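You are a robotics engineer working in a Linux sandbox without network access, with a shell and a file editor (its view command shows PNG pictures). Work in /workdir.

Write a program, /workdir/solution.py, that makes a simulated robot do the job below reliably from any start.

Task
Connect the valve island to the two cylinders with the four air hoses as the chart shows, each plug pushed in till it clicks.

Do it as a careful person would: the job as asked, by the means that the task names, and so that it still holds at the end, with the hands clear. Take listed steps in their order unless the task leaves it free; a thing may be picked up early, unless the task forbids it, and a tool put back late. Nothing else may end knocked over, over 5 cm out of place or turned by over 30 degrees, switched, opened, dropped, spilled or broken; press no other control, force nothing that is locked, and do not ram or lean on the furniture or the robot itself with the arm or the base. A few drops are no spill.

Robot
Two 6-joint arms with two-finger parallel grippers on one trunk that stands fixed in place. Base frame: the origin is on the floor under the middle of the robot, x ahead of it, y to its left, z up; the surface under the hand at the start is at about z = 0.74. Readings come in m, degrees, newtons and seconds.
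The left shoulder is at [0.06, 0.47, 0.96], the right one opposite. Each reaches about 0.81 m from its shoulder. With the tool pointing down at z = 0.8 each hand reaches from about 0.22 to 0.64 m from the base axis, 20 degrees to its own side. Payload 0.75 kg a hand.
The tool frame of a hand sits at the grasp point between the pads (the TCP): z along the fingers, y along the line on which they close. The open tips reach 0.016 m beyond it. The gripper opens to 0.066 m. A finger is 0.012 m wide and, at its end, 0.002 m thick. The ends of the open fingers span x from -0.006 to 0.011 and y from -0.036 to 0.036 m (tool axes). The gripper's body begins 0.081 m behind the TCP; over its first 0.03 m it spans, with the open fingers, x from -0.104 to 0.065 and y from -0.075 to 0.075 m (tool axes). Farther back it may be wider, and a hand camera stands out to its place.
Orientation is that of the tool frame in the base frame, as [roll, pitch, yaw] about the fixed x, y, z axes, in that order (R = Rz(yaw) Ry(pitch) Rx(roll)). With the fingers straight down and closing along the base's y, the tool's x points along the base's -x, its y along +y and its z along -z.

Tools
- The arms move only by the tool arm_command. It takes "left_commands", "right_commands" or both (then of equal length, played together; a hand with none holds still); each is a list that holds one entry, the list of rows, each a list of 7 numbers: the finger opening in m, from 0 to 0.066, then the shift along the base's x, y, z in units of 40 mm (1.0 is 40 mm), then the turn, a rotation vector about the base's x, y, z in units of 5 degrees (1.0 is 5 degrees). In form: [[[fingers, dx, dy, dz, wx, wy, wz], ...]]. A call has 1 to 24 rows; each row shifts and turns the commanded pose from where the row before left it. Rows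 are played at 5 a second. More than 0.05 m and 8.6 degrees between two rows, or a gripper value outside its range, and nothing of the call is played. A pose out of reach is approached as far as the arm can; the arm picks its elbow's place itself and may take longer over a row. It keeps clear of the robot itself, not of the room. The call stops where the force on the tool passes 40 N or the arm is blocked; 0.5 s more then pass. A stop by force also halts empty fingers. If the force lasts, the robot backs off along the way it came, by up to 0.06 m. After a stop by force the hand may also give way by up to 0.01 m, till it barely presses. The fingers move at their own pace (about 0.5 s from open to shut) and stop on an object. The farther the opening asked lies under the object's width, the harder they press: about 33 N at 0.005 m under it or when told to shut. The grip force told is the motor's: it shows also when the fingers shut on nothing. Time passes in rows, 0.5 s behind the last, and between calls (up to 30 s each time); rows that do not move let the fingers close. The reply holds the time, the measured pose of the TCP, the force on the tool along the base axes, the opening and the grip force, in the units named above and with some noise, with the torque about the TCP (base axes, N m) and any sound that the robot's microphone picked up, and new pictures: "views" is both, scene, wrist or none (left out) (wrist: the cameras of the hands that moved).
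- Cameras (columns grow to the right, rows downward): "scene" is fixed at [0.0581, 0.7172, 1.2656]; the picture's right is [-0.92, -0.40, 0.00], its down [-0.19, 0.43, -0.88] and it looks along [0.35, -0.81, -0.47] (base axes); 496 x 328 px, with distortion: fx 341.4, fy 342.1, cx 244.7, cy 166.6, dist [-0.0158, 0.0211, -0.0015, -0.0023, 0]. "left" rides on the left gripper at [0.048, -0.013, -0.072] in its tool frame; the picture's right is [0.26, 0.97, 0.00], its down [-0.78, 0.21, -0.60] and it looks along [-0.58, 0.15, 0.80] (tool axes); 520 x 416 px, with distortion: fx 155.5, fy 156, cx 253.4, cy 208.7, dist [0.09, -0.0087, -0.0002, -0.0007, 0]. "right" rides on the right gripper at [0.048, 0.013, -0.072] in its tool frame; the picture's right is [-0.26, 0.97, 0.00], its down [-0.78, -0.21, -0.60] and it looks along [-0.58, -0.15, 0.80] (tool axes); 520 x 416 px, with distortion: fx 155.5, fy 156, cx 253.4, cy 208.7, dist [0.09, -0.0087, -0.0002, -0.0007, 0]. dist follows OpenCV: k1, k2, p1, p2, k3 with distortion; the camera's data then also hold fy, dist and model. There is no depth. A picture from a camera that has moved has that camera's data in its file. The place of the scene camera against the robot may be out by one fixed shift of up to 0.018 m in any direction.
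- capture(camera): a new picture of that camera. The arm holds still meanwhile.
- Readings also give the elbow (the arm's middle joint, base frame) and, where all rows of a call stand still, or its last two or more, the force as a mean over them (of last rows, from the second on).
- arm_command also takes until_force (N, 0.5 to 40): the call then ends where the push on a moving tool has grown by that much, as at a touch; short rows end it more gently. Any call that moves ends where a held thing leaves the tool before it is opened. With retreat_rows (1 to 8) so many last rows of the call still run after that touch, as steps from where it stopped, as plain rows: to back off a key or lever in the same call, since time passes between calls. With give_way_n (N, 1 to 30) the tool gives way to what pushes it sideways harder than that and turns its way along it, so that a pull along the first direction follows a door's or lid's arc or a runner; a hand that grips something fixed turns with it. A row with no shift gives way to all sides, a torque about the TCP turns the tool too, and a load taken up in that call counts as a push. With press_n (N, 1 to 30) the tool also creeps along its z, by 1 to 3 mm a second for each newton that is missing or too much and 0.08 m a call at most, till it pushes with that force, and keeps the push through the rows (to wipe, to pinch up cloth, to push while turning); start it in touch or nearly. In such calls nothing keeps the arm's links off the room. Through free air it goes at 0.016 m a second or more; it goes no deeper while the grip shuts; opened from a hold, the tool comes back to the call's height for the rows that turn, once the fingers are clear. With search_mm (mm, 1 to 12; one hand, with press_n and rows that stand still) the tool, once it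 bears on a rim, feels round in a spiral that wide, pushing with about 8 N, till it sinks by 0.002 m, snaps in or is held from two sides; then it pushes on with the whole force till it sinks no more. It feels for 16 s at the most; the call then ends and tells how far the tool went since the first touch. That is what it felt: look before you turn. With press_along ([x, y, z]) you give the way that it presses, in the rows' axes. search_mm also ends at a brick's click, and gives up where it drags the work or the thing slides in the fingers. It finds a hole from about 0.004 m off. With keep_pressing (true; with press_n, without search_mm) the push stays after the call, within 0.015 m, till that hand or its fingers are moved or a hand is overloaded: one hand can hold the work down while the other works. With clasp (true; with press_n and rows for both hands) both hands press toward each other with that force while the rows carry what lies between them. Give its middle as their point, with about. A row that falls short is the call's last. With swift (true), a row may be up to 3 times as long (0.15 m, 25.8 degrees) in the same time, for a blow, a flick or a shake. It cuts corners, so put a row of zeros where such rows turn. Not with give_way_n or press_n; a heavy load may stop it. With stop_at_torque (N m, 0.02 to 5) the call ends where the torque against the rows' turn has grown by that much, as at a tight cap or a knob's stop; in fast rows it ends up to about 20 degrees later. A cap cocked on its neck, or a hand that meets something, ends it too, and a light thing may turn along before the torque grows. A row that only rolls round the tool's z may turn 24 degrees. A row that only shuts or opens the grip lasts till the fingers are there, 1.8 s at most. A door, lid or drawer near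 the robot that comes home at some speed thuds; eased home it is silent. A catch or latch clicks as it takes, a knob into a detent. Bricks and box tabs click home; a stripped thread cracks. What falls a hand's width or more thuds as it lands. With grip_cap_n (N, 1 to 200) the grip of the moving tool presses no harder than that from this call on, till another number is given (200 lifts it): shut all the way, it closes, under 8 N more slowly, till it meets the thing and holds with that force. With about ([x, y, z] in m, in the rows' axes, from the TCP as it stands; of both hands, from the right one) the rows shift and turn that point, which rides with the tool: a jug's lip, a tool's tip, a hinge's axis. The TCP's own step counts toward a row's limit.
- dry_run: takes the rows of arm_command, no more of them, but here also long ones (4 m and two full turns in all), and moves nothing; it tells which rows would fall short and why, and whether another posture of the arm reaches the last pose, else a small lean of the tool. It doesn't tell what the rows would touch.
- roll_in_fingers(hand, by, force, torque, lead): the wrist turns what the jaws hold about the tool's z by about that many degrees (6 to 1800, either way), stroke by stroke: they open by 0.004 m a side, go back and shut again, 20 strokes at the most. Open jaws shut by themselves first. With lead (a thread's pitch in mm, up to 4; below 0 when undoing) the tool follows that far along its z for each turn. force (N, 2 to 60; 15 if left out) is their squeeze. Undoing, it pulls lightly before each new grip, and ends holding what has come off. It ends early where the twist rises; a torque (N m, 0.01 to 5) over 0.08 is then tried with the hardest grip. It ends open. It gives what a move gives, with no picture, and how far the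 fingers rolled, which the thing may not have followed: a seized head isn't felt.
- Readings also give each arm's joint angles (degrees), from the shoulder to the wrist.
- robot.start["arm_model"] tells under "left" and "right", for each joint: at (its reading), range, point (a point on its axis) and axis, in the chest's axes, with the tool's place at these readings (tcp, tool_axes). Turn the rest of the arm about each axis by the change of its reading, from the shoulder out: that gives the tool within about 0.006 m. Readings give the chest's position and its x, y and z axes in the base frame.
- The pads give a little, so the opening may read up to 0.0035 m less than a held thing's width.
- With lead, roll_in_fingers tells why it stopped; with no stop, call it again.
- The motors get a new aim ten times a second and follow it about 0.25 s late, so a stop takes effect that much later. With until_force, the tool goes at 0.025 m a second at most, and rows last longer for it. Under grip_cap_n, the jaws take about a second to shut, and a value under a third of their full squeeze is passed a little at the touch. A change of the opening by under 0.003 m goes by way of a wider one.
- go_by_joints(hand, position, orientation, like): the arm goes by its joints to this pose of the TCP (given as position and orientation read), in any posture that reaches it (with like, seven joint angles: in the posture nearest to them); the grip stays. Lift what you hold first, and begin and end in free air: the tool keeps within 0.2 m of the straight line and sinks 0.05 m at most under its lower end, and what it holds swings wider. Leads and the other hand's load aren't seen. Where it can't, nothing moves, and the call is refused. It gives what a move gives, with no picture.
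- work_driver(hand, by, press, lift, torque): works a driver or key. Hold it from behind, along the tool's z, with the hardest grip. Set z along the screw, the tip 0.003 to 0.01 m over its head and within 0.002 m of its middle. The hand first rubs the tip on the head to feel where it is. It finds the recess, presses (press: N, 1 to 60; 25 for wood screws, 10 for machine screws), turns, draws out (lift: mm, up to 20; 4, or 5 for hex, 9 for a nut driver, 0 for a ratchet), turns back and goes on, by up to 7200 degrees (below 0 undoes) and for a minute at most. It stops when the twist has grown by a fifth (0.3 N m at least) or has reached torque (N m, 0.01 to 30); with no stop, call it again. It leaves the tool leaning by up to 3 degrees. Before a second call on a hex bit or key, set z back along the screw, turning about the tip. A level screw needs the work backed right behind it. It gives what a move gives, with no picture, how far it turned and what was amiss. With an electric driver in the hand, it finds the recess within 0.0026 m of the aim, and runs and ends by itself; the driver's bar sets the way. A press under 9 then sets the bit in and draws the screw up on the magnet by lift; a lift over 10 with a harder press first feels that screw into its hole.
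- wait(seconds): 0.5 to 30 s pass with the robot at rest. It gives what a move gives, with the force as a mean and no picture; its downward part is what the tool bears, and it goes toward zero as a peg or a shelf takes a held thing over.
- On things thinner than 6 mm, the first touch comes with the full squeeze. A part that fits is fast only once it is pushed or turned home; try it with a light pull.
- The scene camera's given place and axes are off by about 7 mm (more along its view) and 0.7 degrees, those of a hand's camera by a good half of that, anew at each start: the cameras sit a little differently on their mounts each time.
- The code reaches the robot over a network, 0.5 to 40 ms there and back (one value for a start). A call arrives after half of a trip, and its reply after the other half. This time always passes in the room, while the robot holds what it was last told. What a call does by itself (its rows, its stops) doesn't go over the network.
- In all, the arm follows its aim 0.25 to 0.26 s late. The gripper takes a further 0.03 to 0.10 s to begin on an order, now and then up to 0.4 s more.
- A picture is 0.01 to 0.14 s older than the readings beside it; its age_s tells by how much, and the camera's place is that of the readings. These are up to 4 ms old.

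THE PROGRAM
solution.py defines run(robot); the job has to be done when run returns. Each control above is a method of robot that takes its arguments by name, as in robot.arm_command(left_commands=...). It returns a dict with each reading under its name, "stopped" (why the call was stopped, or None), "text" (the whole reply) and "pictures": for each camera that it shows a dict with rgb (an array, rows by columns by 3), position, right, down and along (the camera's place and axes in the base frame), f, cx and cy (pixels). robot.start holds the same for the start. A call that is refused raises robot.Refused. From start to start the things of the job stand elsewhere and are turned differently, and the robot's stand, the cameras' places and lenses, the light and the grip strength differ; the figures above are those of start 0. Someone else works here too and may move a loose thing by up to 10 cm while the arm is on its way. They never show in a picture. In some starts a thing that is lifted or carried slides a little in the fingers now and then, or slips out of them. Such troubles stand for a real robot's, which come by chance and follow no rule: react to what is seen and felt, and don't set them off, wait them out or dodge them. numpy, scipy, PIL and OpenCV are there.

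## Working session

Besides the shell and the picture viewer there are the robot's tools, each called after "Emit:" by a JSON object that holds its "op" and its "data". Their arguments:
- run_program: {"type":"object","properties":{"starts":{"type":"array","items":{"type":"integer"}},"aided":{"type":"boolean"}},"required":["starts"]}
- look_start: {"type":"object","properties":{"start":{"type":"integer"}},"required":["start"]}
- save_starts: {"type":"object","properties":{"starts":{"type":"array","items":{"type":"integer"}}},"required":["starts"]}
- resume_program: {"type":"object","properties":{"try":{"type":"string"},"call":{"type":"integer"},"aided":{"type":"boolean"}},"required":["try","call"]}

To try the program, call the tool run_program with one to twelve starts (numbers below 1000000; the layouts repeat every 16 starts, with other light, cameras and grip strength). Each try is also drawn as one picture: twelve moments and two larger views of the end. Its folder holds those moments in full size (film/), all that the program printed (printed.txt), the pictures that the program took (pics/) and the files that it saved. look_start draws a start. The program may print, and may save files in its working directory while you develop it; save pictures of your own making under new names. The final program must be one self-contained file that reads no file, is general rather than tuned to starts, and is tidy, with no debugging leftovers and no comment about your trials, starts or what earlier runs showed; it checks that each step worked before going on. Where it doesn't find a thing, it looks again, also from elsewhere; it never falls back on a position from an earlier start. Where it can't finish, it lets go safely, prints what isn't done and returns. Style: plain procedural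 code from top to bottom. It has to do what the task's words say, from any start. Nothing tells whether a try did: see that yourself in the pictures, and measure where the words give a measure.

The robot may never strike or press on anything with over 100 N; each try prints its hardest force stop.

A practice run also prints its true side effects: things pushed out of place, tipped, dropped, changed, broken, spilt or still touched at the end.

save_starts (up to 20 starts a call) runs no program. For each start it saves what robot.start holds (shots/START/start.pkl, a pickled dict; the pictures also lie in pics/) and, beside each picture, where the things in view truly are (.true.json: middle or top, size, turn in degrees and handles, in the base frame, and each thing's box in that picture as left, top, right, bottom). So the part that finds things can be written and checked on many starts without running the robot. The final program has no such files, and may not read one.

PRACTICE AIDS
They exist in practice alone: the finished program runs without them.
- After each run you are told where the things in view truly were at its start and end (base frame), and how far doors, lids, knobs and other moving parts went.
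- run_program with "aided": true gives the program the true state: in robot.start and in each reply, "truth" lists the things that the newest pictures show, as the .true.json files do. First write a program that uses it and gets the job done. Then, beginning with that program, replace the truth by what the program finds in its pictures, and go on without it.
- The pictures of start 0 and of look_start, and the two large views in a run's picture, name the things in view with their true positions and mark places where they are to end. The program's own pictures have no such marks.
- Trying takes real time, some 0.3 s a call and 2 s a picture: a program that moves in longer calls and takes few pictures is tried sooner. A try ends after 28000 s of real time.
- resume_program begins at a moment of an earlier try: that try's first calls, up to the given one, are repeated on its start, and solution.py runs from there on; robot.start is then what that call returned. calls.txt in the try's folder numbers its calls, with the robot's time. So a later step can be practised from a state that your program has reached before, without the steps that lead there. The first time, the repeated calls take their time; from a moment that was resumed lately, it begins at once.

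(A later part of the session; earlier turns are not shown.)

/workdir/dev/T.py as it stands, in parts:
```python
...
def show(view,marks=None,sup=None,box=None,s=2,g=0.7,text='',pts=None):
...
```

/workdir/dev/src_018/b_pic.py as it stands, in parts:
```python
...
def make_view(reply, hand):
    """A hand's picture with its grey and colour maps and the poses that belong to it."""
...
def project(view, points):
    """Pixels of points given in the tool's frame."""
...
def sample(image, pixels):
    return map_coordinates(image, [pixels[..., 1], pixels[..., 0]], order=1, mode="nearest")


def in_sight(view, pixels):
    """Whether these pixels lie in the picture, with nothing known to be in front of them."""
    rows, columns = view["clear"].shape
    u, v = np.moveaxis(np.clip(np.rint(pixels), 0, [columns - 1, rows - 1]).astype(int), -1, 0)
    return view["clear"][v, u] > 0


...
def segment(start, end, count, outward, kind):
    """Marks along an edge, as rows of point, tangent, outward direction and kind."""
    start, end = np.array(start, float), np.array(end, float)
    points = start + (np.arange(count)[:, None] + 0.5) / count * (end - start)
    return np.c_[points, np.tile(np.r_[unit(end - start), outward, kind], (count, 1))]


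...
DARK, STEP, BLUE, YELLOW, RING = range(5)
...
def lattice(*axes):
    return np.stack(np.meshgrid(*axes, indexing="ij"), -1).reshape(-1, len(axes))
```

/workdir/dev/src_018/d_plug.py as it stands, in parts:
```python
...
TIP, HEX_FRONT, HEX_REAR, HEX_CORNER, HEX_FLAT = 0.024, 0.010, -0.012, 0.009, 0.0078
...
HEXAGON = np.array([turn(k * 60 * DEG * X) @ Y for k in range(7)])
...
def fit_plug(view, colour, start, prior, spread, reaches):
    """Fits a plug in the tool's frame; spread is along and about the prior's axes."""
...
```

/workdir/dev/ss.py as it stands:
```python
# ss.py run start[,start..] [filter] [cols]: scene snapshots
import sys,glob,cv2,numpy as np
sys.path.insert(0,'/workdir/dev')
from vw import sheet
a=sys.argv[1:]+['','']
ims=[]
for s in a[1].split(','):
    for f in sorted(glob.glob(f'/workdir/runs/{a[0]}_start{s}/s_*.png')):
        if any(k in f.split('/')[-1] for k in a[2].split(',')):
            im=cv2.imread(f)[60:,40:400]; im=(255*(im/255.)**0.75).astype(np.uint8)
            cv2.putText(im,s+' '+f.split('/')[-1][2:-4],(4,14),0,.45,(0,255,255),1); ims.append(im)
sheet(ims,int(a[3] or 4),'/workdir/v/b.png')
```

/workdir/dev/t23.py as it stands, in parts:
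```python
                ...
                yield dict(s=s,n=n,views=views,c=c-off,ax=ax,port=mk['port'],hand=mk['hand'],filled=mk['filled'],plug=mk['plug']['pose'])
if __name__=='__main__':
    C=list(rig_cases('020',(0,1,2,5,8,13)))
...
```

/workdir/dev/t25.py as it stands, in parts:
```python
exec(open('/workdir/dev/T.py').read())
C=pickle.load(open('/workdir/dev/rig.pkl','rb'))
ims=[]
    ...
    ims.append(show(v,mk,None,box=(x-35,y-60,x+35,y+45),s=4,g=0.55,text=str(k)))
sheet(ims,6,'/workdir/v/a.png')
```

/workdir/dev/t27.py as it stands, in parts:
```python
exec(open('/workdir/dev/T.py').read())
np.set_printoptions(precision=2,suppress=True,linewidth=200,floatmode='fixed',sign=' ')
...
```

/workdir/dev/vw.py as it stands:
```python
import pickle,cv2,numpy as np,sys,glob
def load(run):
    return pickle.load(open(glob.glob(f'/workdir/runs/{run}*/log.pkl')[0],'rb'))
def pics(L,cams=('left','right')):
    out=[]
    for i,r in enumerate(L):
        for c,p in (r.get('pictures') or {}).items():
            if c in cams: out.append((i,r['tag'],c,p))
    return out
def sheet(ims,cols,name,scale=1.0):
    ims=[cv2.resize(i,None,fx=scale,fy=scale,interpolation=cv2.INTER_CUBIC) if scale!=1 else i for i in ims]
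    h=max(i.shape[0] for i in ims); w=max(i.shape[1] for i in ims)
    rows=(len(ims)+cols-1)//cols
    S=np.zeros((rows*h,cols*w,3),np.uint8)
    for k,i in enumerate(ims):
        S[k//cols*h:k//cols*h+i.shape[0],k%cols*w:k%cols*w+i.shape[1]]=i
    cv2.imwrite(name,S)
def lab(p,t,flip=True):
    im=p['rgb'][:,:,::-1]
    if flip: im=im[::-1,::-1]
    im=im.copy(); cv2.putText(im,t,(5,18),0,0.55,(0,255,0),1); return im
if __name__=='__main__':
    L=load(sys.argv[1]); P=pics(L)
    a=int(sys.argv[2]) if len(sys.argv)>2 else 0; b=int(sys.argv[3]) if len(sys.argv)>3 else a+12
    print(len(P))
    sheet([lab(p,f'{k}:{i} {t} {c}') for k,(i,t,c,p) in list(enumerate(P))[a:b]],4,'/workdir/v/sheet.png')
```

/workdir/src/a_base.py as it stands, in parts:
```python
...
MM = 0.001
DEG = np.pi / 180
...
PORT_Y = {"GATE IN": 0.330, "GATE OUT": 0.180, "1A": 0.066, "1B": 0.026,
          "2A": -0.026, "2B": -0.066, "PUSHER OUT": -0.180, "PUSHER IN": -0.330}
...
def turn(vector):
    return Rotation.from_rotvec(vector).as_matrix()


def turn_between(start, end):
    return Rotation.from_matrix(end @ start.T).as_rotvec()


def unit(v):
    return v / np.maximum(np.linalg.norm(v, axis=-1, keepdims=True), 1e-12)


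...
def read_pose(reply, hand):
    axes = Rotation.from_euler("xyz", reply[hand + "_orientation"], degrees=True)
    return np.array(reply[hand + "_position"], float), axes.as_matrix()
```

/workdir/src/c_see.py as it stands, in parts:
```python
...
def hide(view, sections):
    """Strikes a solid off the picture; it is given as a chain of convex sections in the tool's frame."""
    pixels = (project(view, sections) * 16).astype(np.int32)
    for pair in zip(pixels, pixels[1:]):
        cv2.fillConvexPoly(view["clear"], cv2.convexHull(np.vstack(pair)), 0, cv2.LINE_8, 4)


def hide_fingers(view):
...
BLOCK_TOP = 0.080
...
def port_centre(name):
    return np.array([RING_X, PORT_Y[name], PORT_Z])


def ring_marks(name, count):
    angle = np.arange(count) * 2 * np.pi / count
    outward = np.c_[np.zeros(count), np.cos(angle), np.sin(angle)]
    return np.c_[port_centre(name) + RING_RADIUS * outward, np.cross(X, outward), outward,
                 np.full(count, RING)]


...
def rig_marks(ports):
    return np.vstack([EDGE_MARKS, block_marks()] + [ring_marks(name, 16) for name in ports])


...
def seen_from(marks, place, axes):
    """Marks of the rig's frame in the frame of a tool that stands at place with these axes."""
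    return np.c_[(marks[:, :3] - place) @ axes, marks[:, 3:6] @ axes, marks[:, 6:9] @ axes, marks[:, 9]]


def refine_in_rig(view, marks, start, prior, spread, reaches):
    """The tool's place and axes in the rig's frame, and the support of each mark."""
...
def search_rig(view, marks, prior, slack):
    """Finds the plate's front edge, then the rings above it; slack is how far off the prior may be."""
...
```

```bash
cd /workdir; cat > dev/t28.py <<'E'
exec(open('/workdir/dev/T.py').read())
import time
np.set_printoptions(precision=1,suppress=True,linewidth=200,floatmode='fixed',sign=' ')
C=pickle.load(open('/workdir/dev/rig.pkl','rb'))
def prep(c,w):
    v=make_view(w['reply'],c['hand']); v['eye']=w['eye']; hide_fingers(v); middle,frame=c['plug']
    hide(v, np.array([middle + (x * X + radius * HEXAGON) @ frame.T for x, radius in ((-TIP, HEX_FLAT), (HEX_FRONT, HEX_CORNER), (HEX_FRONT, 0.003), (TIP, 0.002))]))
    return v
def fitv(c,v,prior,k,var):
    port=c['port']; names=[n for n in PORT_Y if n not in c['filled']]
    slack,sway=((0.02,0.04),(0.006,var['sway']),(0.003,var['sway2']))[k]
    top=segment((0,PORT_Y[port]-0.016,BLOCK_TOP),(0,PORT_Y[port]+0.016,BLOCK_TOP),var['top'],Z,STEP)
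    marks=np.vstack([rig_marks(names),top]+[ring_marks(port,16)]*2)
    fits=[]
    for p in var['pitch'] if k<2 else (0,):
        R=turn(p*DEG*Y); ctr=port_centre(port); st=(ctr+R@(prior[0]-ctr),R@prior[1])
        fits.append(refine_in_rig(v,marks,st,st if var['own'] else prior,[slack/2]*3+[sway]*3,(5,3,2,1.5)))
    if k==0: fits.append(search_rig(v,marks,prior,slack))
    return max(fits,key=lambda f:np.nansum(f[1]))
def replay(c,var):
    pose=None
    for k,w in enumerate(c['views']):
        v=w.setdefault('v',None) or prep(c,w); w['v']=v
        if k==0: prior=w['now']
        else:
            old=c['views'][k-1]['fit']; prior=(w['now'][0]+pose[0]-old[0], pose[1]@old[1].T@w['now'][1])
        pose,sup=fitv(c,v,prior,k,var)
    m,f=c['plug']; place,axes=pose
    return (place+axes@(m+TIP*f[:,0])-c['c']-TIP*c['ax'])/MM, turn_between(read_pose(w['reply'],c['hand'])[1],axes)/DEG, pose, np.nansum(sup)
if __name__=='__main__':
    VS=[dict(top=0,sway=.008,sway2=.008,pitch=(0,),own=0),dict(top=10,sway=.03,sway2=.015,pitch=(0,),own=0),dict(top=10,sway=.02,sway2=.015,pitch=(0,-2.5,2.5),own=1)]
    for k,c in enumerate(C):
        if abs(PORT_Y[c['port']])<0.1 and k%4: continue
        print('%2d %2d %s %-10s'%(k,c['s'],c['hand'][0],c['port']),' | '.join('%s %s %d'%(r[0],r[1],r[3]) for r in (replay(c,v) for v in VS)))
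E
python dev/t28.py
```

```text
 0  0 l 1B         [-1.2  0.3  0.1] [ 1.3  1.5  0.9] 133 | [-1.2  0.3  0.1] [ 1.3  1.5  0.9] 138 | [-1.2  0.2  0.1] [ 1.3  1.5  0.9] 139
 4  1 r 2A         [-1.2  0.2 -0.5] [-1.9 -3.9  3.0] 124 | [-1.2  0.2 -0.8] [-2.0 -4.1  2.9] 130 | [-1.2  0.2 -0.8] [-2.0 -4.1  2.9] 130
 7  1 l GATE OUT   [-0.6  0.1 -0.6] [-2.5  3.3  6.4] 86 | [-1.1  0.1 -0.3] [-2.6  2.9  6.3] 94 | [-0.9  0.1 -0.4] [-2.6  3.0  6.3] 94
 8  1 r PUSHER OUT [ 1.0  0.5 -1.5] [-2.1 -3.1  3.9] 107 | [ 1.1  0.5 -1.5] [-2.1 -3.0  3.9] 114 | [ 1.0  0.5 -1.5] [-2.1 -3.0  3.9] 114
 9  1 r PUSHER IN  [-5.0  2.0  2.6] [-1.2 -5.2  5.2] 65 | [-5.0  1.9  2.5] [-1.2 -5.3  5.2] 68 | [-5.0  1.9  2.5] [-1.2 -5.3  5.2] 68
10  1 r PUSHER IN  [-5.1  2.3  2.9] [-1.6 -5.2  4.9] 62 | [-5.7  2.3  3.2] [-1.3 -5.6  5.1] 65 | [-2.7  1.8  1.4] [-2.0 -3.8  4.5] 65
11  1 r PUSHER IN  [-3.5 -0.1  0.0] [-1.5 -4.3  5.0] 60 | [-5.0  0.2  0.7] [-1.1 -5.4  5.3] 64 | [-5.0  0.2  0.7] [-1.1 -5.4  5.3] 64
12  1 r PUSHER IN  [-5.4  2.6  2.6] [-1.5 -5.5  5.0] 64 | [-5.0  2.5  2.3] [-1.2 -5.4  5.3] 67 | [-0.6  1.6 -0.5] [-2.3 -2.8  4.3] 72
13  1 l GATE IN    [ 1.1  0.4 -0.6] [-0.7  2.8  8.8] 63 | [ 0.7  0.3 -0.4] [-0.7  2.6  8.9] 70 | [ 1.1  0.3 -0.6] [-0.2  2.8  9.3] 71
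16  2 r 2B         [-1.2  1.1  0.2] [ 3.2  1.2 -2.5] 97 | [-0.4  0.9 -0.4] [ 3.5  1.5 -2.2] 99 | [-0.4  0.9 -0.4] [ 3.5  1.5 -2.2] 100
20  5 l 1B         [-1.1  0.3 -1.1] [ 0.3 -0.8 -0.5] 147 | [-1.1  0.3 -1.2] [ 0.3 -0.9 -0.5] 154 | [-1.1  0.3 -1.2] [ 0.3 -0.9 -0.5] 154
24  5 l 1B         [-1.1 -0.8 -1.1] [ 0.4 -0.9 -0.4] 150 | [-1.1 -0.8 -1.1] [ 0.4 -1.0 -0.4] 157 | [-1.1 -0.8 -1.1] [ 0.4 -1.0 -0.4] 157
28  5 l GATE OUT   [ 0.6  0.6 -1.0] [ 0.6 -0.4 -0.7] 116 | [ 0.4  0.5 -0.8] [ 0.5 -0.3 -0.8] 120 | [ 0.4  0.5 -0.8] [ 0.5 -0.4 -0.8] 120
32  8 r 2B         [-1.4 -1.5 -0.0] [ 3.3  1.3  0.0] 114 | [-1.6 -1.5 -0.1] [ 3.3  1.0  0.0] 122 | [-1.6 -1.5 -0.1] [ 3.3  1.0  0.0] 121
36  8 l 1A         [-4.3 -1.4  1.6] [-1.9  2.4  6.7] 111 | [-4.3 -1.4  1.5] [-1.9  2.2  6.7] 117 | [-4.0 -1.3  1.3] [-1.8  2.4  6.9] 117
40 13 l 1B         [ 0.4  0.2 -1.8] [-0.0 -2.2 -4.0] 102 | [ 0.4  0.2 -1.9] [-0.1 -2.2 -4.0] 105 | [ 0.3  0.2 -1.8] [-0.0 -2.4 -3.9] 106
43  0 l GATE OUT   [-0.9 -0.4 -0.9] [ 1.0  1.5  1.0] 120 | [-0.9 -0.4 -1.0] [ 1.0  1.4  1.0] 127 | [-0.9 -0.4 -1.0] [ 1.0  1.4  1.0] 127
44  0 l GATE OUT   [-0.9  0.1 -0.3] [ 1.1  1.4  1.1] 123 | [-1.0  0.2 -0.3] [ 1.1  1.4  1.1] 130 | [-1.0  0.2 -0.3] [ 1.1  1.4  1.1] 130
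46  1 l GATE OUT   [-1.2  0.4 -0.3] [-3.0  3.4  5.9] 92 | [-0.7  0.5 -0.7] [-2.8  3.6  6.0] 99 | [-0.7  0.5 -0.7] [-2.8  3.6  6.0] 99
48  2 r 2A         [-0.8 -0.4  0.1] [ 3.2  1.1 -2.8] 133 | [-0.6 -0.4 -0.2] [ 3.3  1.0 -2.7] 136 | [-0.6 -0.4 -0.2] [ 3.3  1.0 -2.7] 136
52  2 r 2A         [ 0.2  0.3 -0.4] [ 3.2  1.3 -2.8] 129 | [ 0.5  0.4 -0.6] [ 3.3  1.3 -2.7] 132 | [ 0.3  0.4 -0.5] [ 3.3  1.2 -2.8] 132
56  2 r 2A         [-0.4  0.3 -0.2] [ 3.1  1.0 -2.8] 118 | [-0.1  0.4 -0.7] [ 3.2  1.0 -2.7] 124 | [-0.1  0.4 -0.7] [ 3.2  1.0 -2.7] 125
58  8 l GATE OUT   [-1.1  1.2 -0.8] [-2.0  1.9  6.9] 130 | [-1.1  1.2 -0.8] [-2.0  1.9  6.9] 137 | [-1.1  1.2 -0.8] [-2.0  1.9  6.9] 137
```

```bash
cd /workdir; cat > dev/t29.py <<'E'
__name__='x'
exec(open('/workdir/dev/t28.py').read())
ims=[]
var=dict(top=10,sway=.02,sway2=.015,pitch=(0,-2.5,2.5),own=1)
for k in (9,12,13,7,8,28):
    c=C[k]; e,l,pose,n=replay(c,var); v=c['views'][-1]['v']
    marks=rig_marks(PORT_Y); 
    ims.append(show(v,seen_from(marks,*pose),None,box=(0,60,520,330),s=1.6,g=0.6,text='%d %s'%(k,c['port'])))
sheet(ims,2,'/workdir/v/a.png')
E
python dev/t29.py
```

```text
(no output)
```

View /workdir/v/a.png

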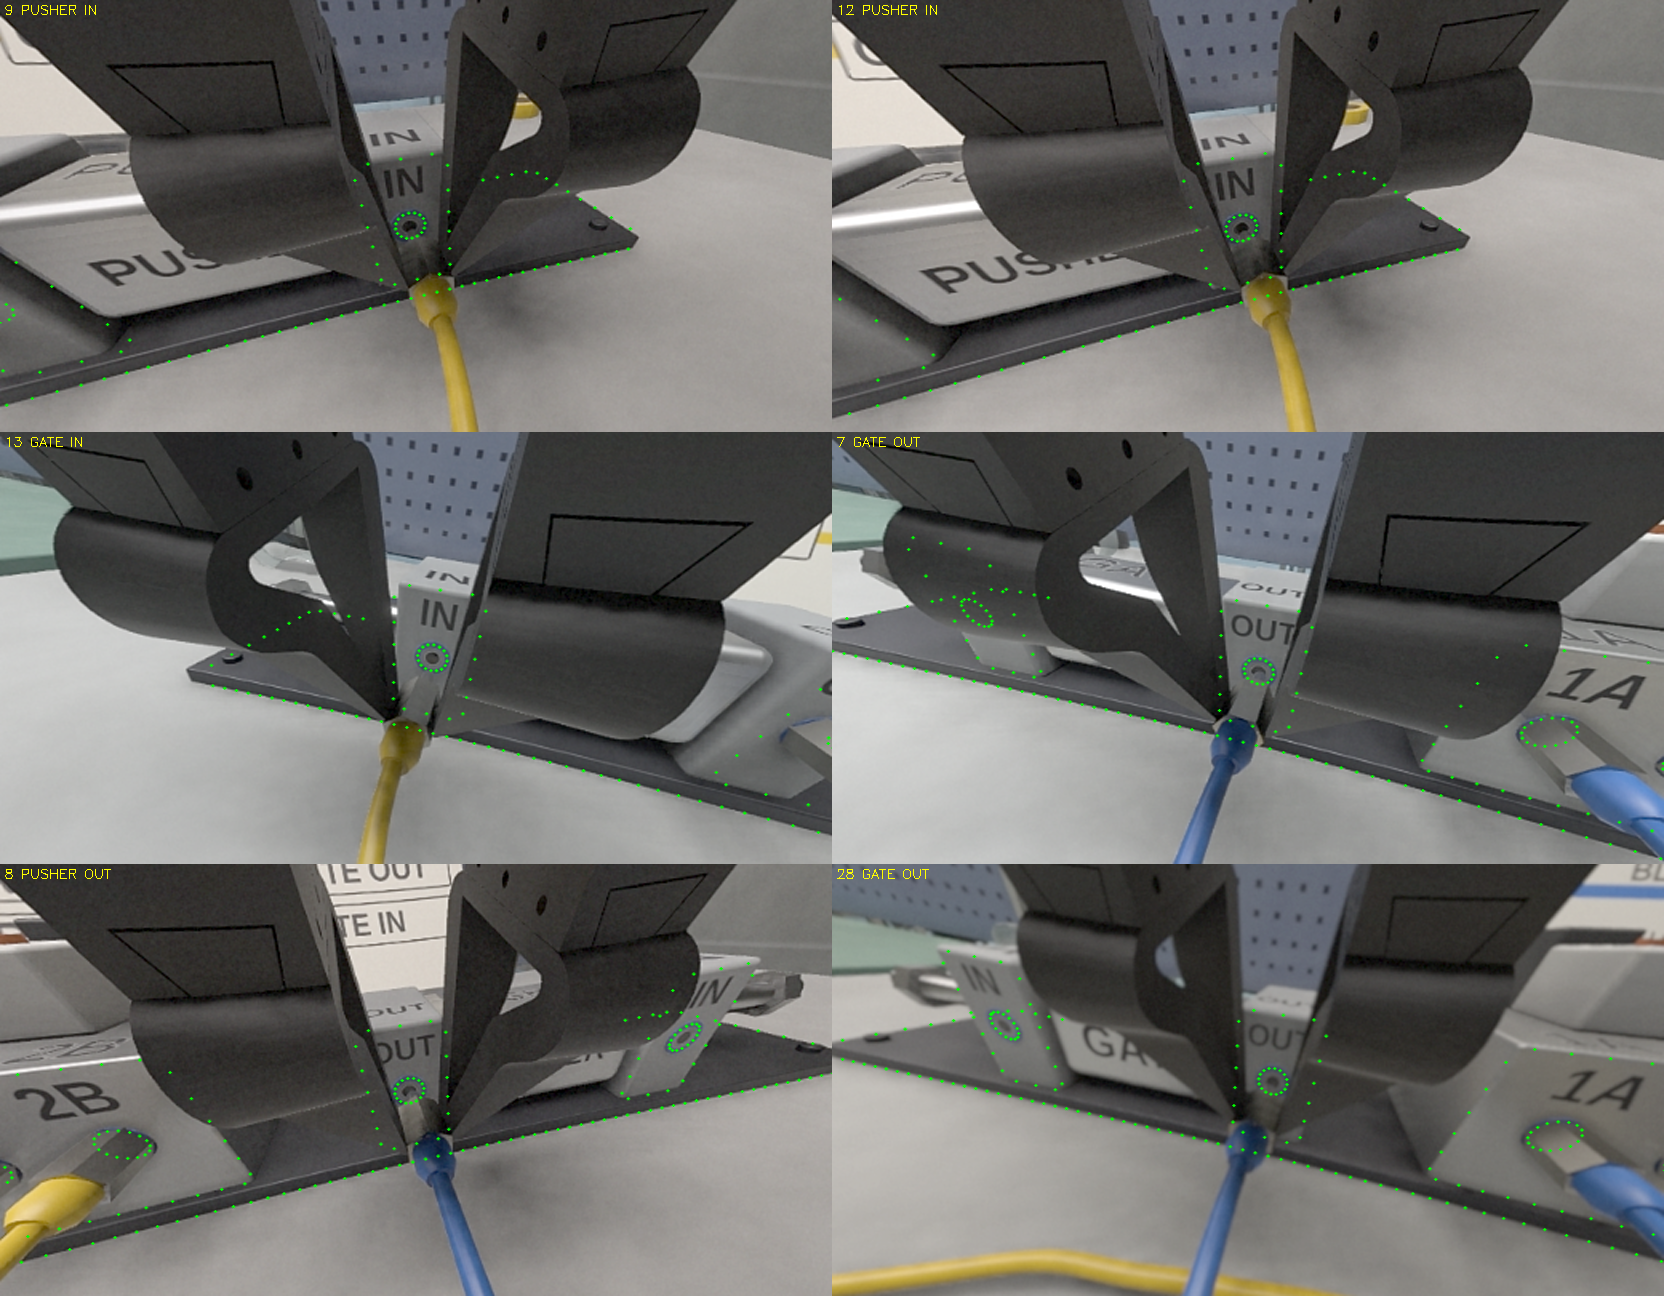

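```bash
cd /workdir; cat > dev/t30.py <<'E'
__name__='x'
exec(open('/workdir/dev/t28.py').read())
var=dict(top=10,sway=.02,sway2=.015,pitch=(0,-2.5,2.5),own=1)
ims=[]
for k in (12,13,7,8,28,43,44,46,58):
    c=C[k]; e,l,pose,n=replay(c,var); v=c['views'][-1]['v']; y=PORT_Y[c['port']]
    xs=np.arange(-0.006,0.09,0.002); out=[]
    for x in xs:
        pts=segment((x,y-0.012,BLOCK_TOP),(x,y+0.012,BLOCK_TOP),12,Z,STEP) if x>=0 else segment((0,y-0.012,BLOCK_TOP+x),(0,y+0.012,BLOCK_TOP+x),12,Z,STEP)
        px=project(v,seen_from(pts,*pose)[:,:3]); ok=in_sight(v,px)
        out.append(np.median(sample(v['grey'],px)[ok]) if ok.any() else 0)
    print(k,c['port'],' '.join('%3d'%o for o in out))
    p=project(v,(np.array([0.02,y,0.08])-pose[0])@pose[1]); x0,y0=int(519-p[0]),int(415-p[1])
    mk=np.vstack([segment((x,y-0.02,BLOCK_TOP),(x,y+0.02,BLOCK_TOP),4,Z,STEP) for x in (0,0.02,0.04,0.06)])
    ims.append(show(v,seen_from(mk,*pose),None,box=(x0-45,y0-40,x0+45,y0+40),s=4,g=0.8,text=str(k)))
print('           ',' '.join('%3d'%round(x*1000) for x in xs))
sheet(ims,5,'/workdir/v/a.png')
E
python dev/t30.py
```

```text
12 PUSHER IN  38  43  41  80  98 108 116 121 123 125 120  89  78  77  83  76  83  76  85 111 126 126 125 123 122 122 121 120 120 119 118 118 118 119 120 124 125 127 126 125 122 121 124 129 134 136 139 134
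13 GATE IN  59  63  64 117 137 142 139 139 141 141 135  91  87  81  96  96  96 107 133 139 140 140 140 141 141 141 142 142 143 144 145 146 146 137 109  77  68  64  65  66  68  69  69  69  70  70  70  71
7 GATE OUT  51  64  63 116 142 150 146 146 147 148 151 150 126 115 121 117 114 115 141 147 145 144 145 145 144 144 144 144 145 146 146 146 147 148 148 150 151 152 146 134 118 106 102 110 108 107 101  85
8 PUSHER OUT  40  52  52  95 115 123 123 125 126 127 127 127 110 104  95 107 102  92 119 119 119 118 118 118 118 118 118 118 117 117 118 118 119 119 118 118 123 140 165 182 189 188 186 186 185 186 185 185
28 GATE OUT  38  47  49  87  99 108 115 119 122 124 124 122 119 113 107 102  97 101 107 109 114 118 120 121 122 122 121 121 121 121 121 121 121 120 118 115 111 106  99  91  83  77  71  67  65  63  63  62
43 GATE OUT  40  45  43  83 102 112 111 115 117 118 119 120 115  95 113 121 114  95 108 123 123 122 121 120 120 119 119 119 118 119 119 119 119 119 118 118 118 124 138 155 170 174 175 173 173 173 172 173
44 GATE OUT  41  46  45  86 106 114 115 116 119 119 120 120 112  97 100 108 109  94  99 119 120 118 118 118 117 116 116 116 116 116 116 116 116 116 116 116 117 120 134 148 162 170 171 171 171 170 170 170
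46 GATE OUT  52  55  56 106 131 131 130 132 134 134 138 103 110 129 135 109 104 134 133 132 131 130 129 129 128 128 128 128 128 128 128 128 128 127 127 127 127 127 126 124 122 123 125 120 108  94  88  81
58 GATE OUT  42  50  52  93 110 121 124 125 126 126 126 124 116 106 104 106 113 109 112 119 122 123 122 122 122 121 121 121 121 121 121 121 121 121 120 118 113 104  94  82  72  64  60  58  58  58  58  59
             -6  -4  -2   0   2   4   6   8  10  12  14  16  18  20  22  24  26  28  30  32  34  36  38  40  42  44  46  48  50  52  54  56  58  60  62  64  66  68  70  72  74  76  78  80  82  84  86  88
```

View /workdir/v/a.png

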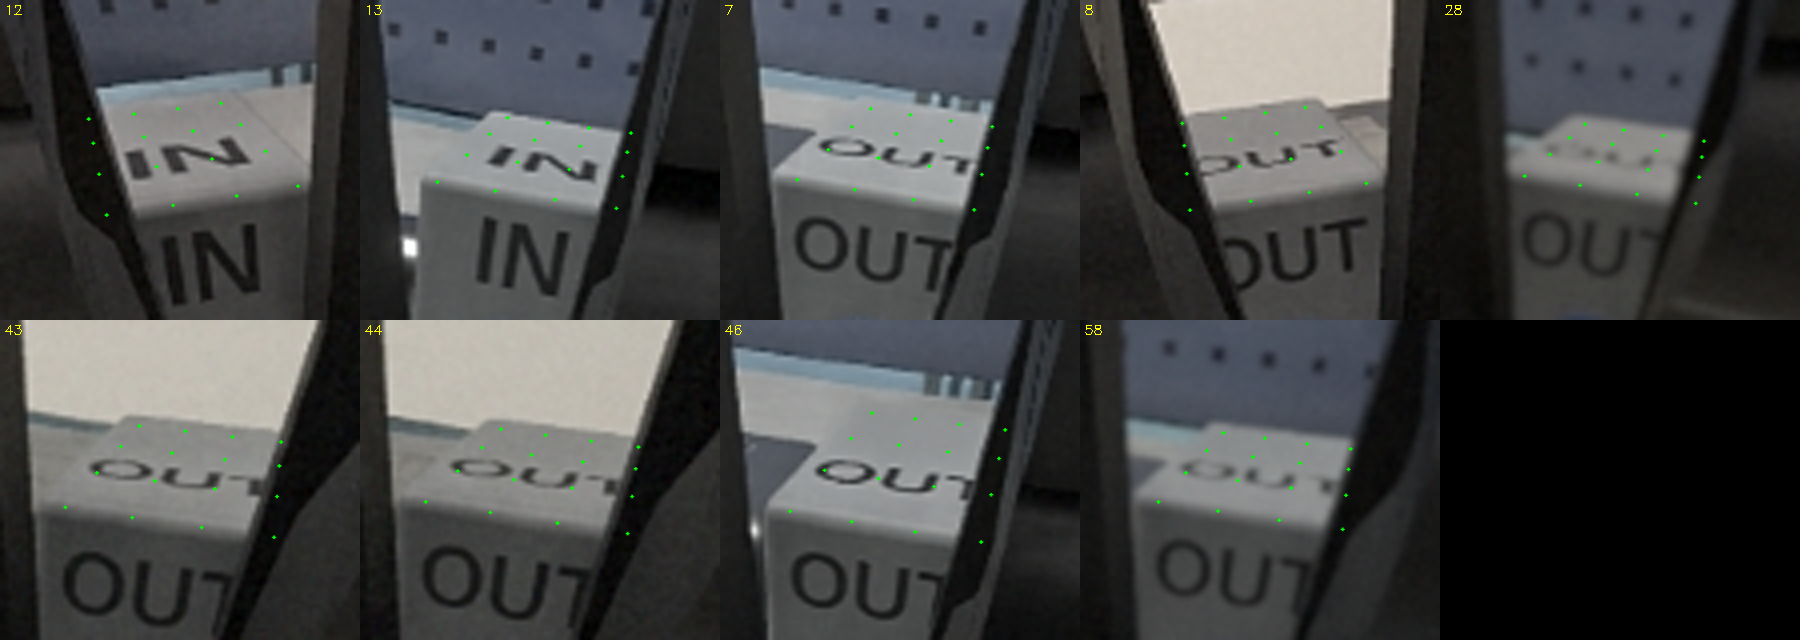

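```bash
cd /workdir; cat > dev/t31.py <<'E'
__name__='x'
exec(open('/workdir/dev/t28.py').read())
for k in (9,10,11,12,13):
    c=C[k]; port=c['port']; names=[n for n in PORT_Y if n not in c['filled']]
    top=segment((0,PORT_Y[port]-0.016,BLOCK_TOP),(0,PORT_Y[port]+0.016,BLOCK_TOP),16,Z,DARK)
    marks=np.vstack([rig_marks(names),top]+[ring_marks(port,16)]*2)
    for j in (1,2):
        w=c['views'][j]; v=prep(c,w); prior=w['fit']; m,f=c['plug']; out=[]
        for p in (-4,-2,0,2,4):
            R=turn(p*DEG*Y); ctr=port_centre(port); st=(ctr+R@(prior[0]-ctr),R@prior[1])
            line=unit(ctr-st[0]-st[1]@v['eye']); st=(st[0]+line*p*0.002,st[1])
            pose,sup=refine_in_rig(v,marks,st,st,[0.004]*3+[0.015]*3,(5,3,2,1.5))
            out.append('%s %.1f(%.1f)'%(turn_between(read_pose(w['reply'],c['hand'])[1],pose[1])/DEG,np.nansum(sup),np.nansum(sup[-48:-32])))
        print(k,j,' '.join(out))
E
python dev/t31.py
```

```text
9 1 [-1.0 -8.8  5.6] 67.3(1.8) [-1.4 -6.5  5.2] 76.7(6.6) [-1.2 -5.5  5.3] 80.1(6.9) [-1.2 -2.7  5.3] 83.8(10.5) [-1.2 -1.1  5.2] 84.1(10.0)
9 2 [-1.4 -9.0  5.2] 59.9(0.0) [-1.3 -6.3  5.2] 66.9(2.1) [-1.2 -5.2  5.2] 66.5(0.7) [-0.8 -2.7  5.4] 71.9(9.8) [-0.9 -1.7  5.3] 73.2(9.4)
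10 1 [-1.8 -9.1  4.8] 64.4(0.0) [-1.7 -6.5  4.9] 68.9(1.6) [-1.6 -5.1  4.9] 72.2(3.1) [-2.0 -2.7  4.5] 83.4(11.4) [-1.7 -1.5  4.8] 81.7(11.6)
10 2 [-1.7 -9.1  4.9] 59.1(0.0) [-1.4 -6.5  5.0] 62.8(1.0) [-1.7 -5.1  4.8] 69.4(10.5) [-1.5 -2.6  4.9] 72.9(10.6) [-1.5 -1.6  4.9] 71.3(10.6)
11 1 [-1.5 -7.8  5.2] 76.3(7.8) [-1.4 -6.0  5.3] 84.6(8.2) [-1.7 -4.1  4.9] 84.1(11.6) [-1.5 -2.1  5.1] 88.5(11.0) [-1.4 -0.7  5.0] 82.9(10.0)
11 2 [-1.4 -7.9  5.2] 60.5(3.7) [-1.2 -6.1  5.3] 67.3(3.5) [-1.8 -4.0  4.7] 68.3(7.9) [-1.4 -2.3  5.0] 69.7(9.5) [-1.4 -0.8  5.0] 65.0(9.0)
12 1 [-1.7 -9.4  5.0] 64.1(0.0) [-1.5 -6.8  5.1] 72.0(6.0) [-1.2 -5.6  5.3] 74.7(5.9) [-1.8 -3.7  4.8] 78.3(8.3) [-1.3 -1.9  5.1] 78.4(9.3)
12 2 [-1.6 -9.5  5.1] 59.6(0.0) [-1.3 -6.9  5.2] 63.6(0.8) [-1.2 -5.4  5.2] 67.6(2.7) [-1.3 -3.0  5.1] 72.5(10.6) [-1.3 -2.0  5.1] 74.0(9.8)
13 1 [-1.2 -0.6  8.6] 74.6(11.6) [-1.0  1.3  8.7] 76.4(12.1) [-0.9  2.8  8.8] 75.2(11.9) [-0.4  4.5  9.1] 74.6(10.7) [-0.1  6.3  9.2] 69.3(10.3)
13 2 [-1.0 -0.3  8.8] 75.1(10.1) [-1.0  1.4  8.7] 77.8(11.6) [-0.9  2.7  8.7] 74.5(11.2) [-0.5  4.2  8.9] 73.0(10.2) [ 0.0  6.7  9.2] 63.9(9.5)
```

```bash
cd /workdir; sed -i "s/out.append('%s %.1f(%.1f)'%(turn_between(read_pose(w\['reply'\],c\['hand'\])\[1\],pose\[1\])\/DEG,/ref=c['views'][2]['fit']; d=pose[1]@prior[1].T; fin=(pose[0]+ref[0]-prior[0],d@ref[1]); err=(fin[0]+fin[1]@(m+TIP*f[:,0])-c['c']-TIP*c['ax'])\/MM; out.append('%s %.1f %.1f(%.1f)'%(err[::2],turn_between(read_pose(w['reply'],c['hand'])[1],pose[1])[1]\/DEG,/" dev/t31.py; sed -i 's/for k in (9,10,11,12,13)/for k in (7,8,9,10,11,12,13,28,46)/' dev/t31.py; python dev/t31.py
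```

```text
7 1 [-5.3  0.0] -0.2 93.9(10.8) [-2.5 -0.2] 1.9 98.5(10.7) [-0.9 -0.6] 3.0 99.0(10.8) [ 1.8 -1.3] 4.8 91.2(10.7) [ 4.8 -2.3] 7.0 87.8(10.7)
7 2 [-6.1  1.2] -0.9 91.9(12.6) [-2.2  0.1] 2.0 98.3(12.6) [-0.6 -0.5] 3.2 98.3(11.8) [ 1.6 -1.6] 4.7 95.5(11.3) [ 4.4 -3.0] 6.8 87.8(11.4)
8 1 [-4.3 -0.5] -6.7 106.5(12.5) [-1.2 -0.7] -4.4 113.8(12.7) [ 1.0 -1.1] -2.9 119.2(12.8) [ 2.8 -1.5] -1.5 115.1(12.6) [ 7.6 -4.3] 0.8 96.9(0.0)
8 2 [-4.5  0.2] -7.1 99.7(11.4) [ 0.2 -1.1] -3.7 112.8(11.1) [ 1.0 -1.5] -3.0 119.1(11.2) [ 2.2 -2.0] -2.2 117.3(11.2) [ 7.1 -5.4] 0.3 81.5(0.0)
9 1 [-10.0   3.8] -8.8 67.3(1.8) [-6.1  2.4] -6.5 76.7(6.6) [-4.9  2.2] -5.5 80.1(6.9) [-0.3 -0.1] -2.7 83.8(10.5) [ 1.9 -1.2] -1.1 84.1(10.0)
9 2 [-11.9   6.1] -9.0 59.9(0.0) [-6.6  3.4] -6.3 66.9(2.1) [-5.0  2.6] -5.2 66.5(0.7) [-0.1 -0.9] -2.7 71.9(9.8) [ 1.3 -1.8] -1.7 73.2(9.4)
10 1 [-11.8   5.2] -9.1 64.4(0.0) [-7.0  3.5] -6.5 68.9(1.6) [-4.8  2.7] -5.1 72.2(3.1) [-0.5  0.5] -2.7 83.4(11.4) [ 1.2 -0.3] -1.5 81.7(11.6)
10 2 [-12.1   6.5] -9.1 59.1(0.0) [-7.1  3.9] -6.5 62.8(1.0) [-3.5  1.1] -5.1 69.4(10.5) [-0.2 -0.5] -2.6 72.9(10.6) [ 1.1 -1.3] -1.6 71.3(10.6)
11 1 [-7.2  0.1] -7.8 76.3(7.8) [-5.2  0.1] -6.0 84.6(8.2) [-2.8 -0.4] -4.1 84.1(11.6) [ 0.4 -1.9] -2.1 88.5(11.0) [ 2.1 -2.5] -0.7 82.9(10.0)
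11 2 [-8.3  1.7] -7.9 60.5(3.7) [-6.1  1.2] -6.1 67.3(3.5) [-2.4 -0.9] -4.0 68.3(7.9) [ 0.2 -2.3] -2.3 69.7(9.5) [ 2.1 -3.4] -0.8 65.0(9.0)
12 1 [-12.2   4.7] -9.4 64.1(0.0) [-6.4  2.2] -6.8 72.0(6.0) [-4.9  2.0] -5.6 74.7(5.9) [-2.3  1.3] -3.7 78.3(8.3) [ 0.9 -0.3] -1.9 78.4(9.3)
12 2 [-12.6   5.9] -9.5 59.6(0.0) [-7.5  3.6] -6.9 63.6(0.8) [-5.1  2.4] -5.4 67.6(2.7) [-0.8 -0.3] -3.0 72.5(10.6) [ 0.5 -1.1] -2.0 74.0(9.8)
13 1 [-3.8  0.4] -0.6 74.6(11.6) [-1.2  0.0] 1.3 76.4(12.1) [ 0.8 -0.4] 2.8 75.2(11.9) [ 3.4 -1.2] 4.5 74.6(10.7) [ 5.7 -1.9] 6.3 69.3(10.3)
13 2 [-3.2  0.9] -0.3 75.1(10.1) [-1.1  0.3] 1.4 77.8(11.6) [ 0.8 -0.4] 2.7 74.5(11.2) [ 2.8 -1.2] 4.2 73.0(10.2) [ 6.1 -2.7] 6.7 63.9(9.5)
28 1 [-4.0 -0.8] -3.8 104.8(10.9) [-0.5 -0.6] -0.8 132.2(10.9) [ 0.4 -0.6] -0.0 137.5(10.8) [ 2.0 -0.8] 1.3 131.5(10.7) [ 4.2 -1.0] 3.0 111.2(10.7)
28 2 [-4.5  0.1] -4.5 96.0(10.7) [-0.1 -0.6] -0.8 123.0(9.5) [ 0.4 -0.7] -0.3 124.5(9.6) [ 1.7 -1.1] 0.7 117.9(9.3) [ 5.0 -2.2] 3.5 94.8(9.7)
46 1 [-6.1  1.0] 0.0 93.9(12.6) [-3.2  0.4] 2.1 100.5(12.1) [-0.8 -0.4] 3.6 108.3(11.7) [ 0.3 -0.7] 4.5 102.7(12.2) [ 3.0 -2.0] 6.3 94.1(11.6)
46 2 [-6.6  1.7] -0.7 87.8(11.8) [-2.3  0.2] 2.4 96.2(11.8) [-1.1 -0.4] 3.3 102.3(11.7) [ 1.0 -1.7] 4.7 94.4(11.7) [ 4.0 -3.5] 6.9 86.9(11.7)
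```

```bash
cd /workdir; cat > dev/t32.py <<'E'
exec(open('/workdir/dev/T.py').read())
np.set_printoptions(precision=1,suppress=True,linewidth=200,floatmode='fixed',sign=' ')
C=pickle.load(open('/workdir/dev/held.pkl','rb'))
from multiprocessing import Pool
def work(k):
    c=C[k]; v=c['view']; colour=c['old']['colour']; tilt=(19 if k<42 else 15)*DEG
    if c['prior'][0]=='g': middle=c['prior'][1]; heading=np.array([-np.cos(tilt),0,np.sin(tilt)])
    else: middle=c['prior'][1][0]*[1,0,1]; heading=unit(c['prior'][1][1][:,0]*[1,0,1])
    level=np.c_[heading,Y,np.cross(heading,Y)]; out=[]
    sight=unit((middle-v['eye'])*[1,0,1])
    for dz,along,pitch,roll in lattice([0,-0.002,0.003,0.006],[0,-0.004,0.004],np.array([0,-7,7,-14,14])*DEG,[0,30*DEG]):
        prior=middle+along*heading+dz*sight,level@turn(pitch*Y)@turn(roll*X)
        f=fit_plug(v,colour,prior,prior,[0.004,0.0003,0.001,0.1,0.12,0.015],(4,3,2,1.5,1.5))
        m,fr=f['pose']; place,axes=c['fit']
        tip=place+axes@(m+TIP*fr[:,0]); true=c['c']+TIP*np.array([np.sqrt(1-c['ax'][2]**2),0,c['ax'][2]])
        out.append([dz/MM,f['boot'],f['metal'],f['tip'],(m-middle)@level[:,2]/MM,np.degrees(np.arcsin(fr[2,0])-np.arcsin(heading[2])),*((tip-true)/MM)[::2],(m-middle)@heading/MM])
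    return np.array(out)
if __name__=='__main__':
    with Pool(2) as p: R=p.map(work,range(len(C)))
    pickle.dump(R,open('/workdir/dev/heldfits.pkl','wb'))
E
time OMP_NUM_THREADS=1 python dev/t32.py; cat > dev/t33.py <<'E'
import pickle,numpy as np
np.set_printoptions(precision=1,suppress=True,linewidth=250,floatmode='fixed',sign=' ')
R=pickle.load(open('/workdir/dev/heldfits.pkl','rb'))
use=[k for k in range(len(R)) if k not in (9,10,11,12)]
def ev(f,name,show=False):
    e=np.array([R[k][np.argmax(f(R[k]))][6:8] for k in use]); z=e[:,1]; a=np.array(use)<42
    print('%-28s'%name,'t19 med %.2f mad %.2f n>1.2 %d | t15 med %.2f mad %.2f n>1.2 %d'%tuple(x for m in (a,~a) for x in (np.median(z[m]),np.mean(np.abs(z[m]-np.median(z[m]))),(np.abs(z[m]-np.median(z))>1.2).sum())),'x %.1f %.1f'%(np.median(e[:,0]),e[:,0].std()))
    if show: print(z)
ev(lambda r:r[:,1]+r[:,2]-9*(r[:,0]!=0),'old',1)
for t in (0,0.1,0.2,0.4):
  for pz in (0,0.01,0.03,0.06):
    for pp in (0,0.01):
        ev(lambda r:r[:,1]+r[:,2]+t*r[:,3]-pz*np.abs(r[:,4])-pp*np.abs(r[:,5]),'t%.1f pz%.2f pp%.2f'%(t,pz,pp))
E
python dev/t33.py
```

```text
old                          t19 med -0.66 mad 1.08 n>1.2 8 | t15 med -0.29 mad 0.73 n>1.2 1 x -0.9 1.1
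[ 0.1 -0.5 -0.5 -0.2 -0.6 -0.1 -0.8 -0.6 -1.5 -0.7 -0.4  0.2  0.2 -1.1 -0.9 -1.6 -1.1 -2.3 -2.3 -2.5 -1.0 -0.3  0.1 -0.4 -1.0 -0.8  1.8 -0.9  0.0 12.3  1.3  4.0  1.9 -0.7 -1.0 -0.8 -1.0 -1.0 -0.7 -0.9 -0.3 -1.6 -0.0 -6.4  0.0  0.6 -0.2  0.2 -0.5
 -0.2 -0.3 -1.0 -0.2  0.1 -0.7]
t0.0 pz0.00 pp0.00           t19 med -0.55 mad 0.59 n>1.2 6 | t15 med -0.59 mad 0.72 n>1.2 1 x -0.8 0.8
t0.0 pz0.00 pp0.01           t19 med -0.55 mad 0.61 n>1.2 6 | t15 med -0.59 mad 0.66 n>1.2 1 x -0.7 0.8
t0.0 pz0.01 pp0.00           t19 med -0.55 mad 0.59 n>1.2 6 | t15 med -0.59 mad 0.70 n>1.2 1 x -0.8 0.8
t0.0 pz0.01 pp0.01           t19 med -0.55 mad 0.60 n>1.2 6 | t15 med -0.59 mad 0.68 n>1.2 1 x -0.7 0.8
t0.0 pz0.03 pp0.00           t19 med -0.66 mad 0.69 n>1.2 6 | t15 med -0.48 mad 0.69 n>1.2 1 x -0.8 0.8
t0.0 pz0.03 pp0.01           t19 med -0.69 mad 0.61 n>1.2 6 | t15 med -0.48 mad 0.67 n>1.2 1 x -0.8 0.8
t0.0 pz0.06 pp0.00           t19 med -0.73 mad 0.67 n>1.2 5 | t15 med -0.48 mad 0.71 n>1.2 1 x -0.8 0.8
t0.0 pz0.06 pp0.01           t19 med -0.73 mad 0.71 n>1.2 7 | t15 med -0.48 mad 0.71 n>1.2 1 x -0.8 1.0
t0.1 pz0.00 pp0.00           t19 med -0.65 mad 0.63 n>1.2 6 | t15 med -0.59 mad 0.72 n>1.2 1 x -0.7 0.8
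t0.1 pz0.00 pp0.01           t19 med -0.49 mad 0.57 n>1.2 5 | t15 med -0.59 mad 0.66 n>1.2 1 x -0.8 0.8
t0.1 pz0.01 pp0.00           t19 med -0.52 mad 0.60 n>1.2 5 | t15 med -0.59 mad 0.70 n>1.2 1 x -0.8 0.8
t0.1 pz0.01 pp0.01           t19 med -0.47 mad 0.55 n>1.2 4 | t15 med -0.59 mad 0.68 n>1.2 1 x -0.7 0.7
t0.1 pz0.03 pp0.00           t19 med -0.73 mad 0.61 n>1.2 6 | t15 med -0.48 mad 0.69 n>1.2 1 x -0.8 0.8
t0.1 pz0.03 pp0.01           t19 med -0.52 mad 0.56 n>1.2 4 | t15 med -0.48 mad 0.67 n>1.2 2 x -0.8 0.7
t0.1 pz0.06 pp0.00           t19 med -0.66 mad 0.77 n>1.2 8 | t15 med -0.48 mad 0.71 n>1.2 1 x -0.8 0.8
t0.1 pz0.06 pp0.01           t19 med -0.59 mad 0.78 n>1.2 8 | t15 med -0.48 mad 0.71 n>1.2 1 x -0.8 1.0
t0.2 pz0.00 pp0.00           t19 med -0.57 mad 0.61 n>1.2 5 | t15 med -0.59 mad 0.73 n>1.2 1 x -0.7 0.7
t0.2 pz0.00 pp0.01           t19 med -0.63 mad 0.62 n>1.2 5 | t15 med -0.59 mad 0.66 n>1.2 1 x -0.7 0.7
t0.2 pz0.01 pp0.00           t19 med -0.70 mad 0.62 n>1.2 6 | t15 med -0.59 mad 0.70 n>1.2 1 x -0.7 0.7
t0.2 pz0.01 pp0.01           t19 med -0.57 mad 0.59 n>1.2 5 | t15 med -0.59 mad 0.66 n>1.2 1 x -0.7 0.7
t0.2 pz0.03 pp0.00           t19 med -0.70 mad 0.63 n>1.2 7 | t15 med -0.48 mad 0.70 n>1.2 1 x -0.8 0.7
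t0.2 pz0.03 pp0.01           t19 med -0.52 mad 0.59 n>1.2 5 | t15 med -0.48 mad 0.67 n>1.2 2 x -0.8 0.7
t0.2 pz0.06 pp0.00           t19 med -0.64 mad 0.77 n>1.2 8 | t15 med -0.48 mad 0.71 n>1.2 1 x -0.8 0.8
t0.2 pz0.06 pp0.01           t19 med -0.70 mad 0.62 n>1.2 6 | t15 med -0.48 mad 0.71 n>1.2 1 x -0.7 0.8
t0.4 pz0.00 pp0.00           t19 med -0.77 mad 0.57 n>1.2 6 | t15 med -0.62 mad 0.70 n>1.2 1 x -0.5 0.7
t0.4 pz0.00 pp0.01           t19 med -0.78 mad 0.59 n>1.2 7 | t15 med -0.62 mad 0.66 n>1.2 1 x -0.5 0.7
t0.4 pz0.01 pp0.00           t19 med -0.77 mad 0.57 n>1.2 6 | t15 med -0.62 mad 0.70 n>1.2 1 x -0.5 0.7
t0.4 pz0.01 pp0.01           t19 med -0.71 mad 0.57 n>1.2 6 | t15 med -0.62 mad 0.66 n>1.2 1 x -0.6 0.7
t0.4 pz0.03 pp0.00           t19 med -0.76 mad 0.61 n>1.2 6 | t15 med -0.59 mad 0.69 n>1.2 1 x -0.7 0.7
t0.4 pz0.03 pp0.01           t19 med -0.76 mad 0.60 n>1.2 6 | t15 med -0.59 mad 0.66 n>1.2 1 x -0.7 0.7
t0.4 pz0.06 pp0.00           t19 med -0.77 mad 0.63 n>1.2 6 | t15 med -0.59 mad 0.70 n>1.2 1 x -0.7 0.7
t0.4 pz0.06 pp0.01           t19 med -0.77 mad 0.63 n>1.2 6 | t15 med -0.59 mad 0.70 n>1.2 1 x -0.7 0.7
real	0m32.350s
user	0m58.181s
sys	0m0.374s
```

```bash
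cd /workdir; ls shots | tr '\n' ' '; ls shots/0 shots/0/pics; python - <<'E'
import json,glob,numpy as np
t=json.load(open(glob.glob('/workdir/shots/0/pics/*scene.true.json')[0])); print(str(t)[:900])
E
grep -l "shots" dev/*.py | head; python dev/ss.py 020 0,1 "" 4
```

```text
0 1 10 11 12 13 14 15 2 3 4 5 6 7 8 9 shots/0:
pics
start.pkl

shots/0/pics:
000_left.json
000_left.png
000_left.true.json
000_right.json
000_right.png
000_right.true.json
000_scene.json
000_scene.png
000_scene.true.json
{'time_s': 0.0, 'things': [{'name': 'blue hose', 'centre': [0.417, -0.058, 0.744], 'corners': [[0.417, -0.325, 0.748], [0.418, 0.209, 0.748], [0.418, 0.209, 0.748], [0.417, -0.325, 0.748]], 'top_z': 0.748, 'box': [180, 151, 263, 241]}, {'name': 'hose plug', 'centre': [0.418, 0.232, 0.748], 'size': [0.018, 0.016, 0.048], 'yaw': 0.0, 'tilt': 90, 'foot_top_z': [0.74, 0.756], 'box': [167, 240, 182, 256]}, {'name': 'hose plug', 'centre': [0.417, -0.348, 0.748], 'size': [0.018, 0.016, 0.048], 'yaw': 180.0, 'tilt': 90, 'foot_top_z': [0.74, 0.756], 'box': [261, 145, 268, 153]}, {'name': 'yellow hose', 'centre': [0.346, 0.045, 0.748], 'corners': [[0.332, 0.296, 0.749], [0.332, 0.296, 0.749], [0.239, -0.178, 0.749], [0.239, -0.178, 0.749]], 'top_z': 0.75, 'box': [191, 180, 300, 279]}, {'name': 'hose plug', 'centre': [0.324, 0.318, 0.748], 'size': [0.018, 0.016, 0.048], 'yaw': 20.0, 'tilt': 88, 'fo
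dev/ss.py
dev/stiff.py
dev/stiff2.py
```

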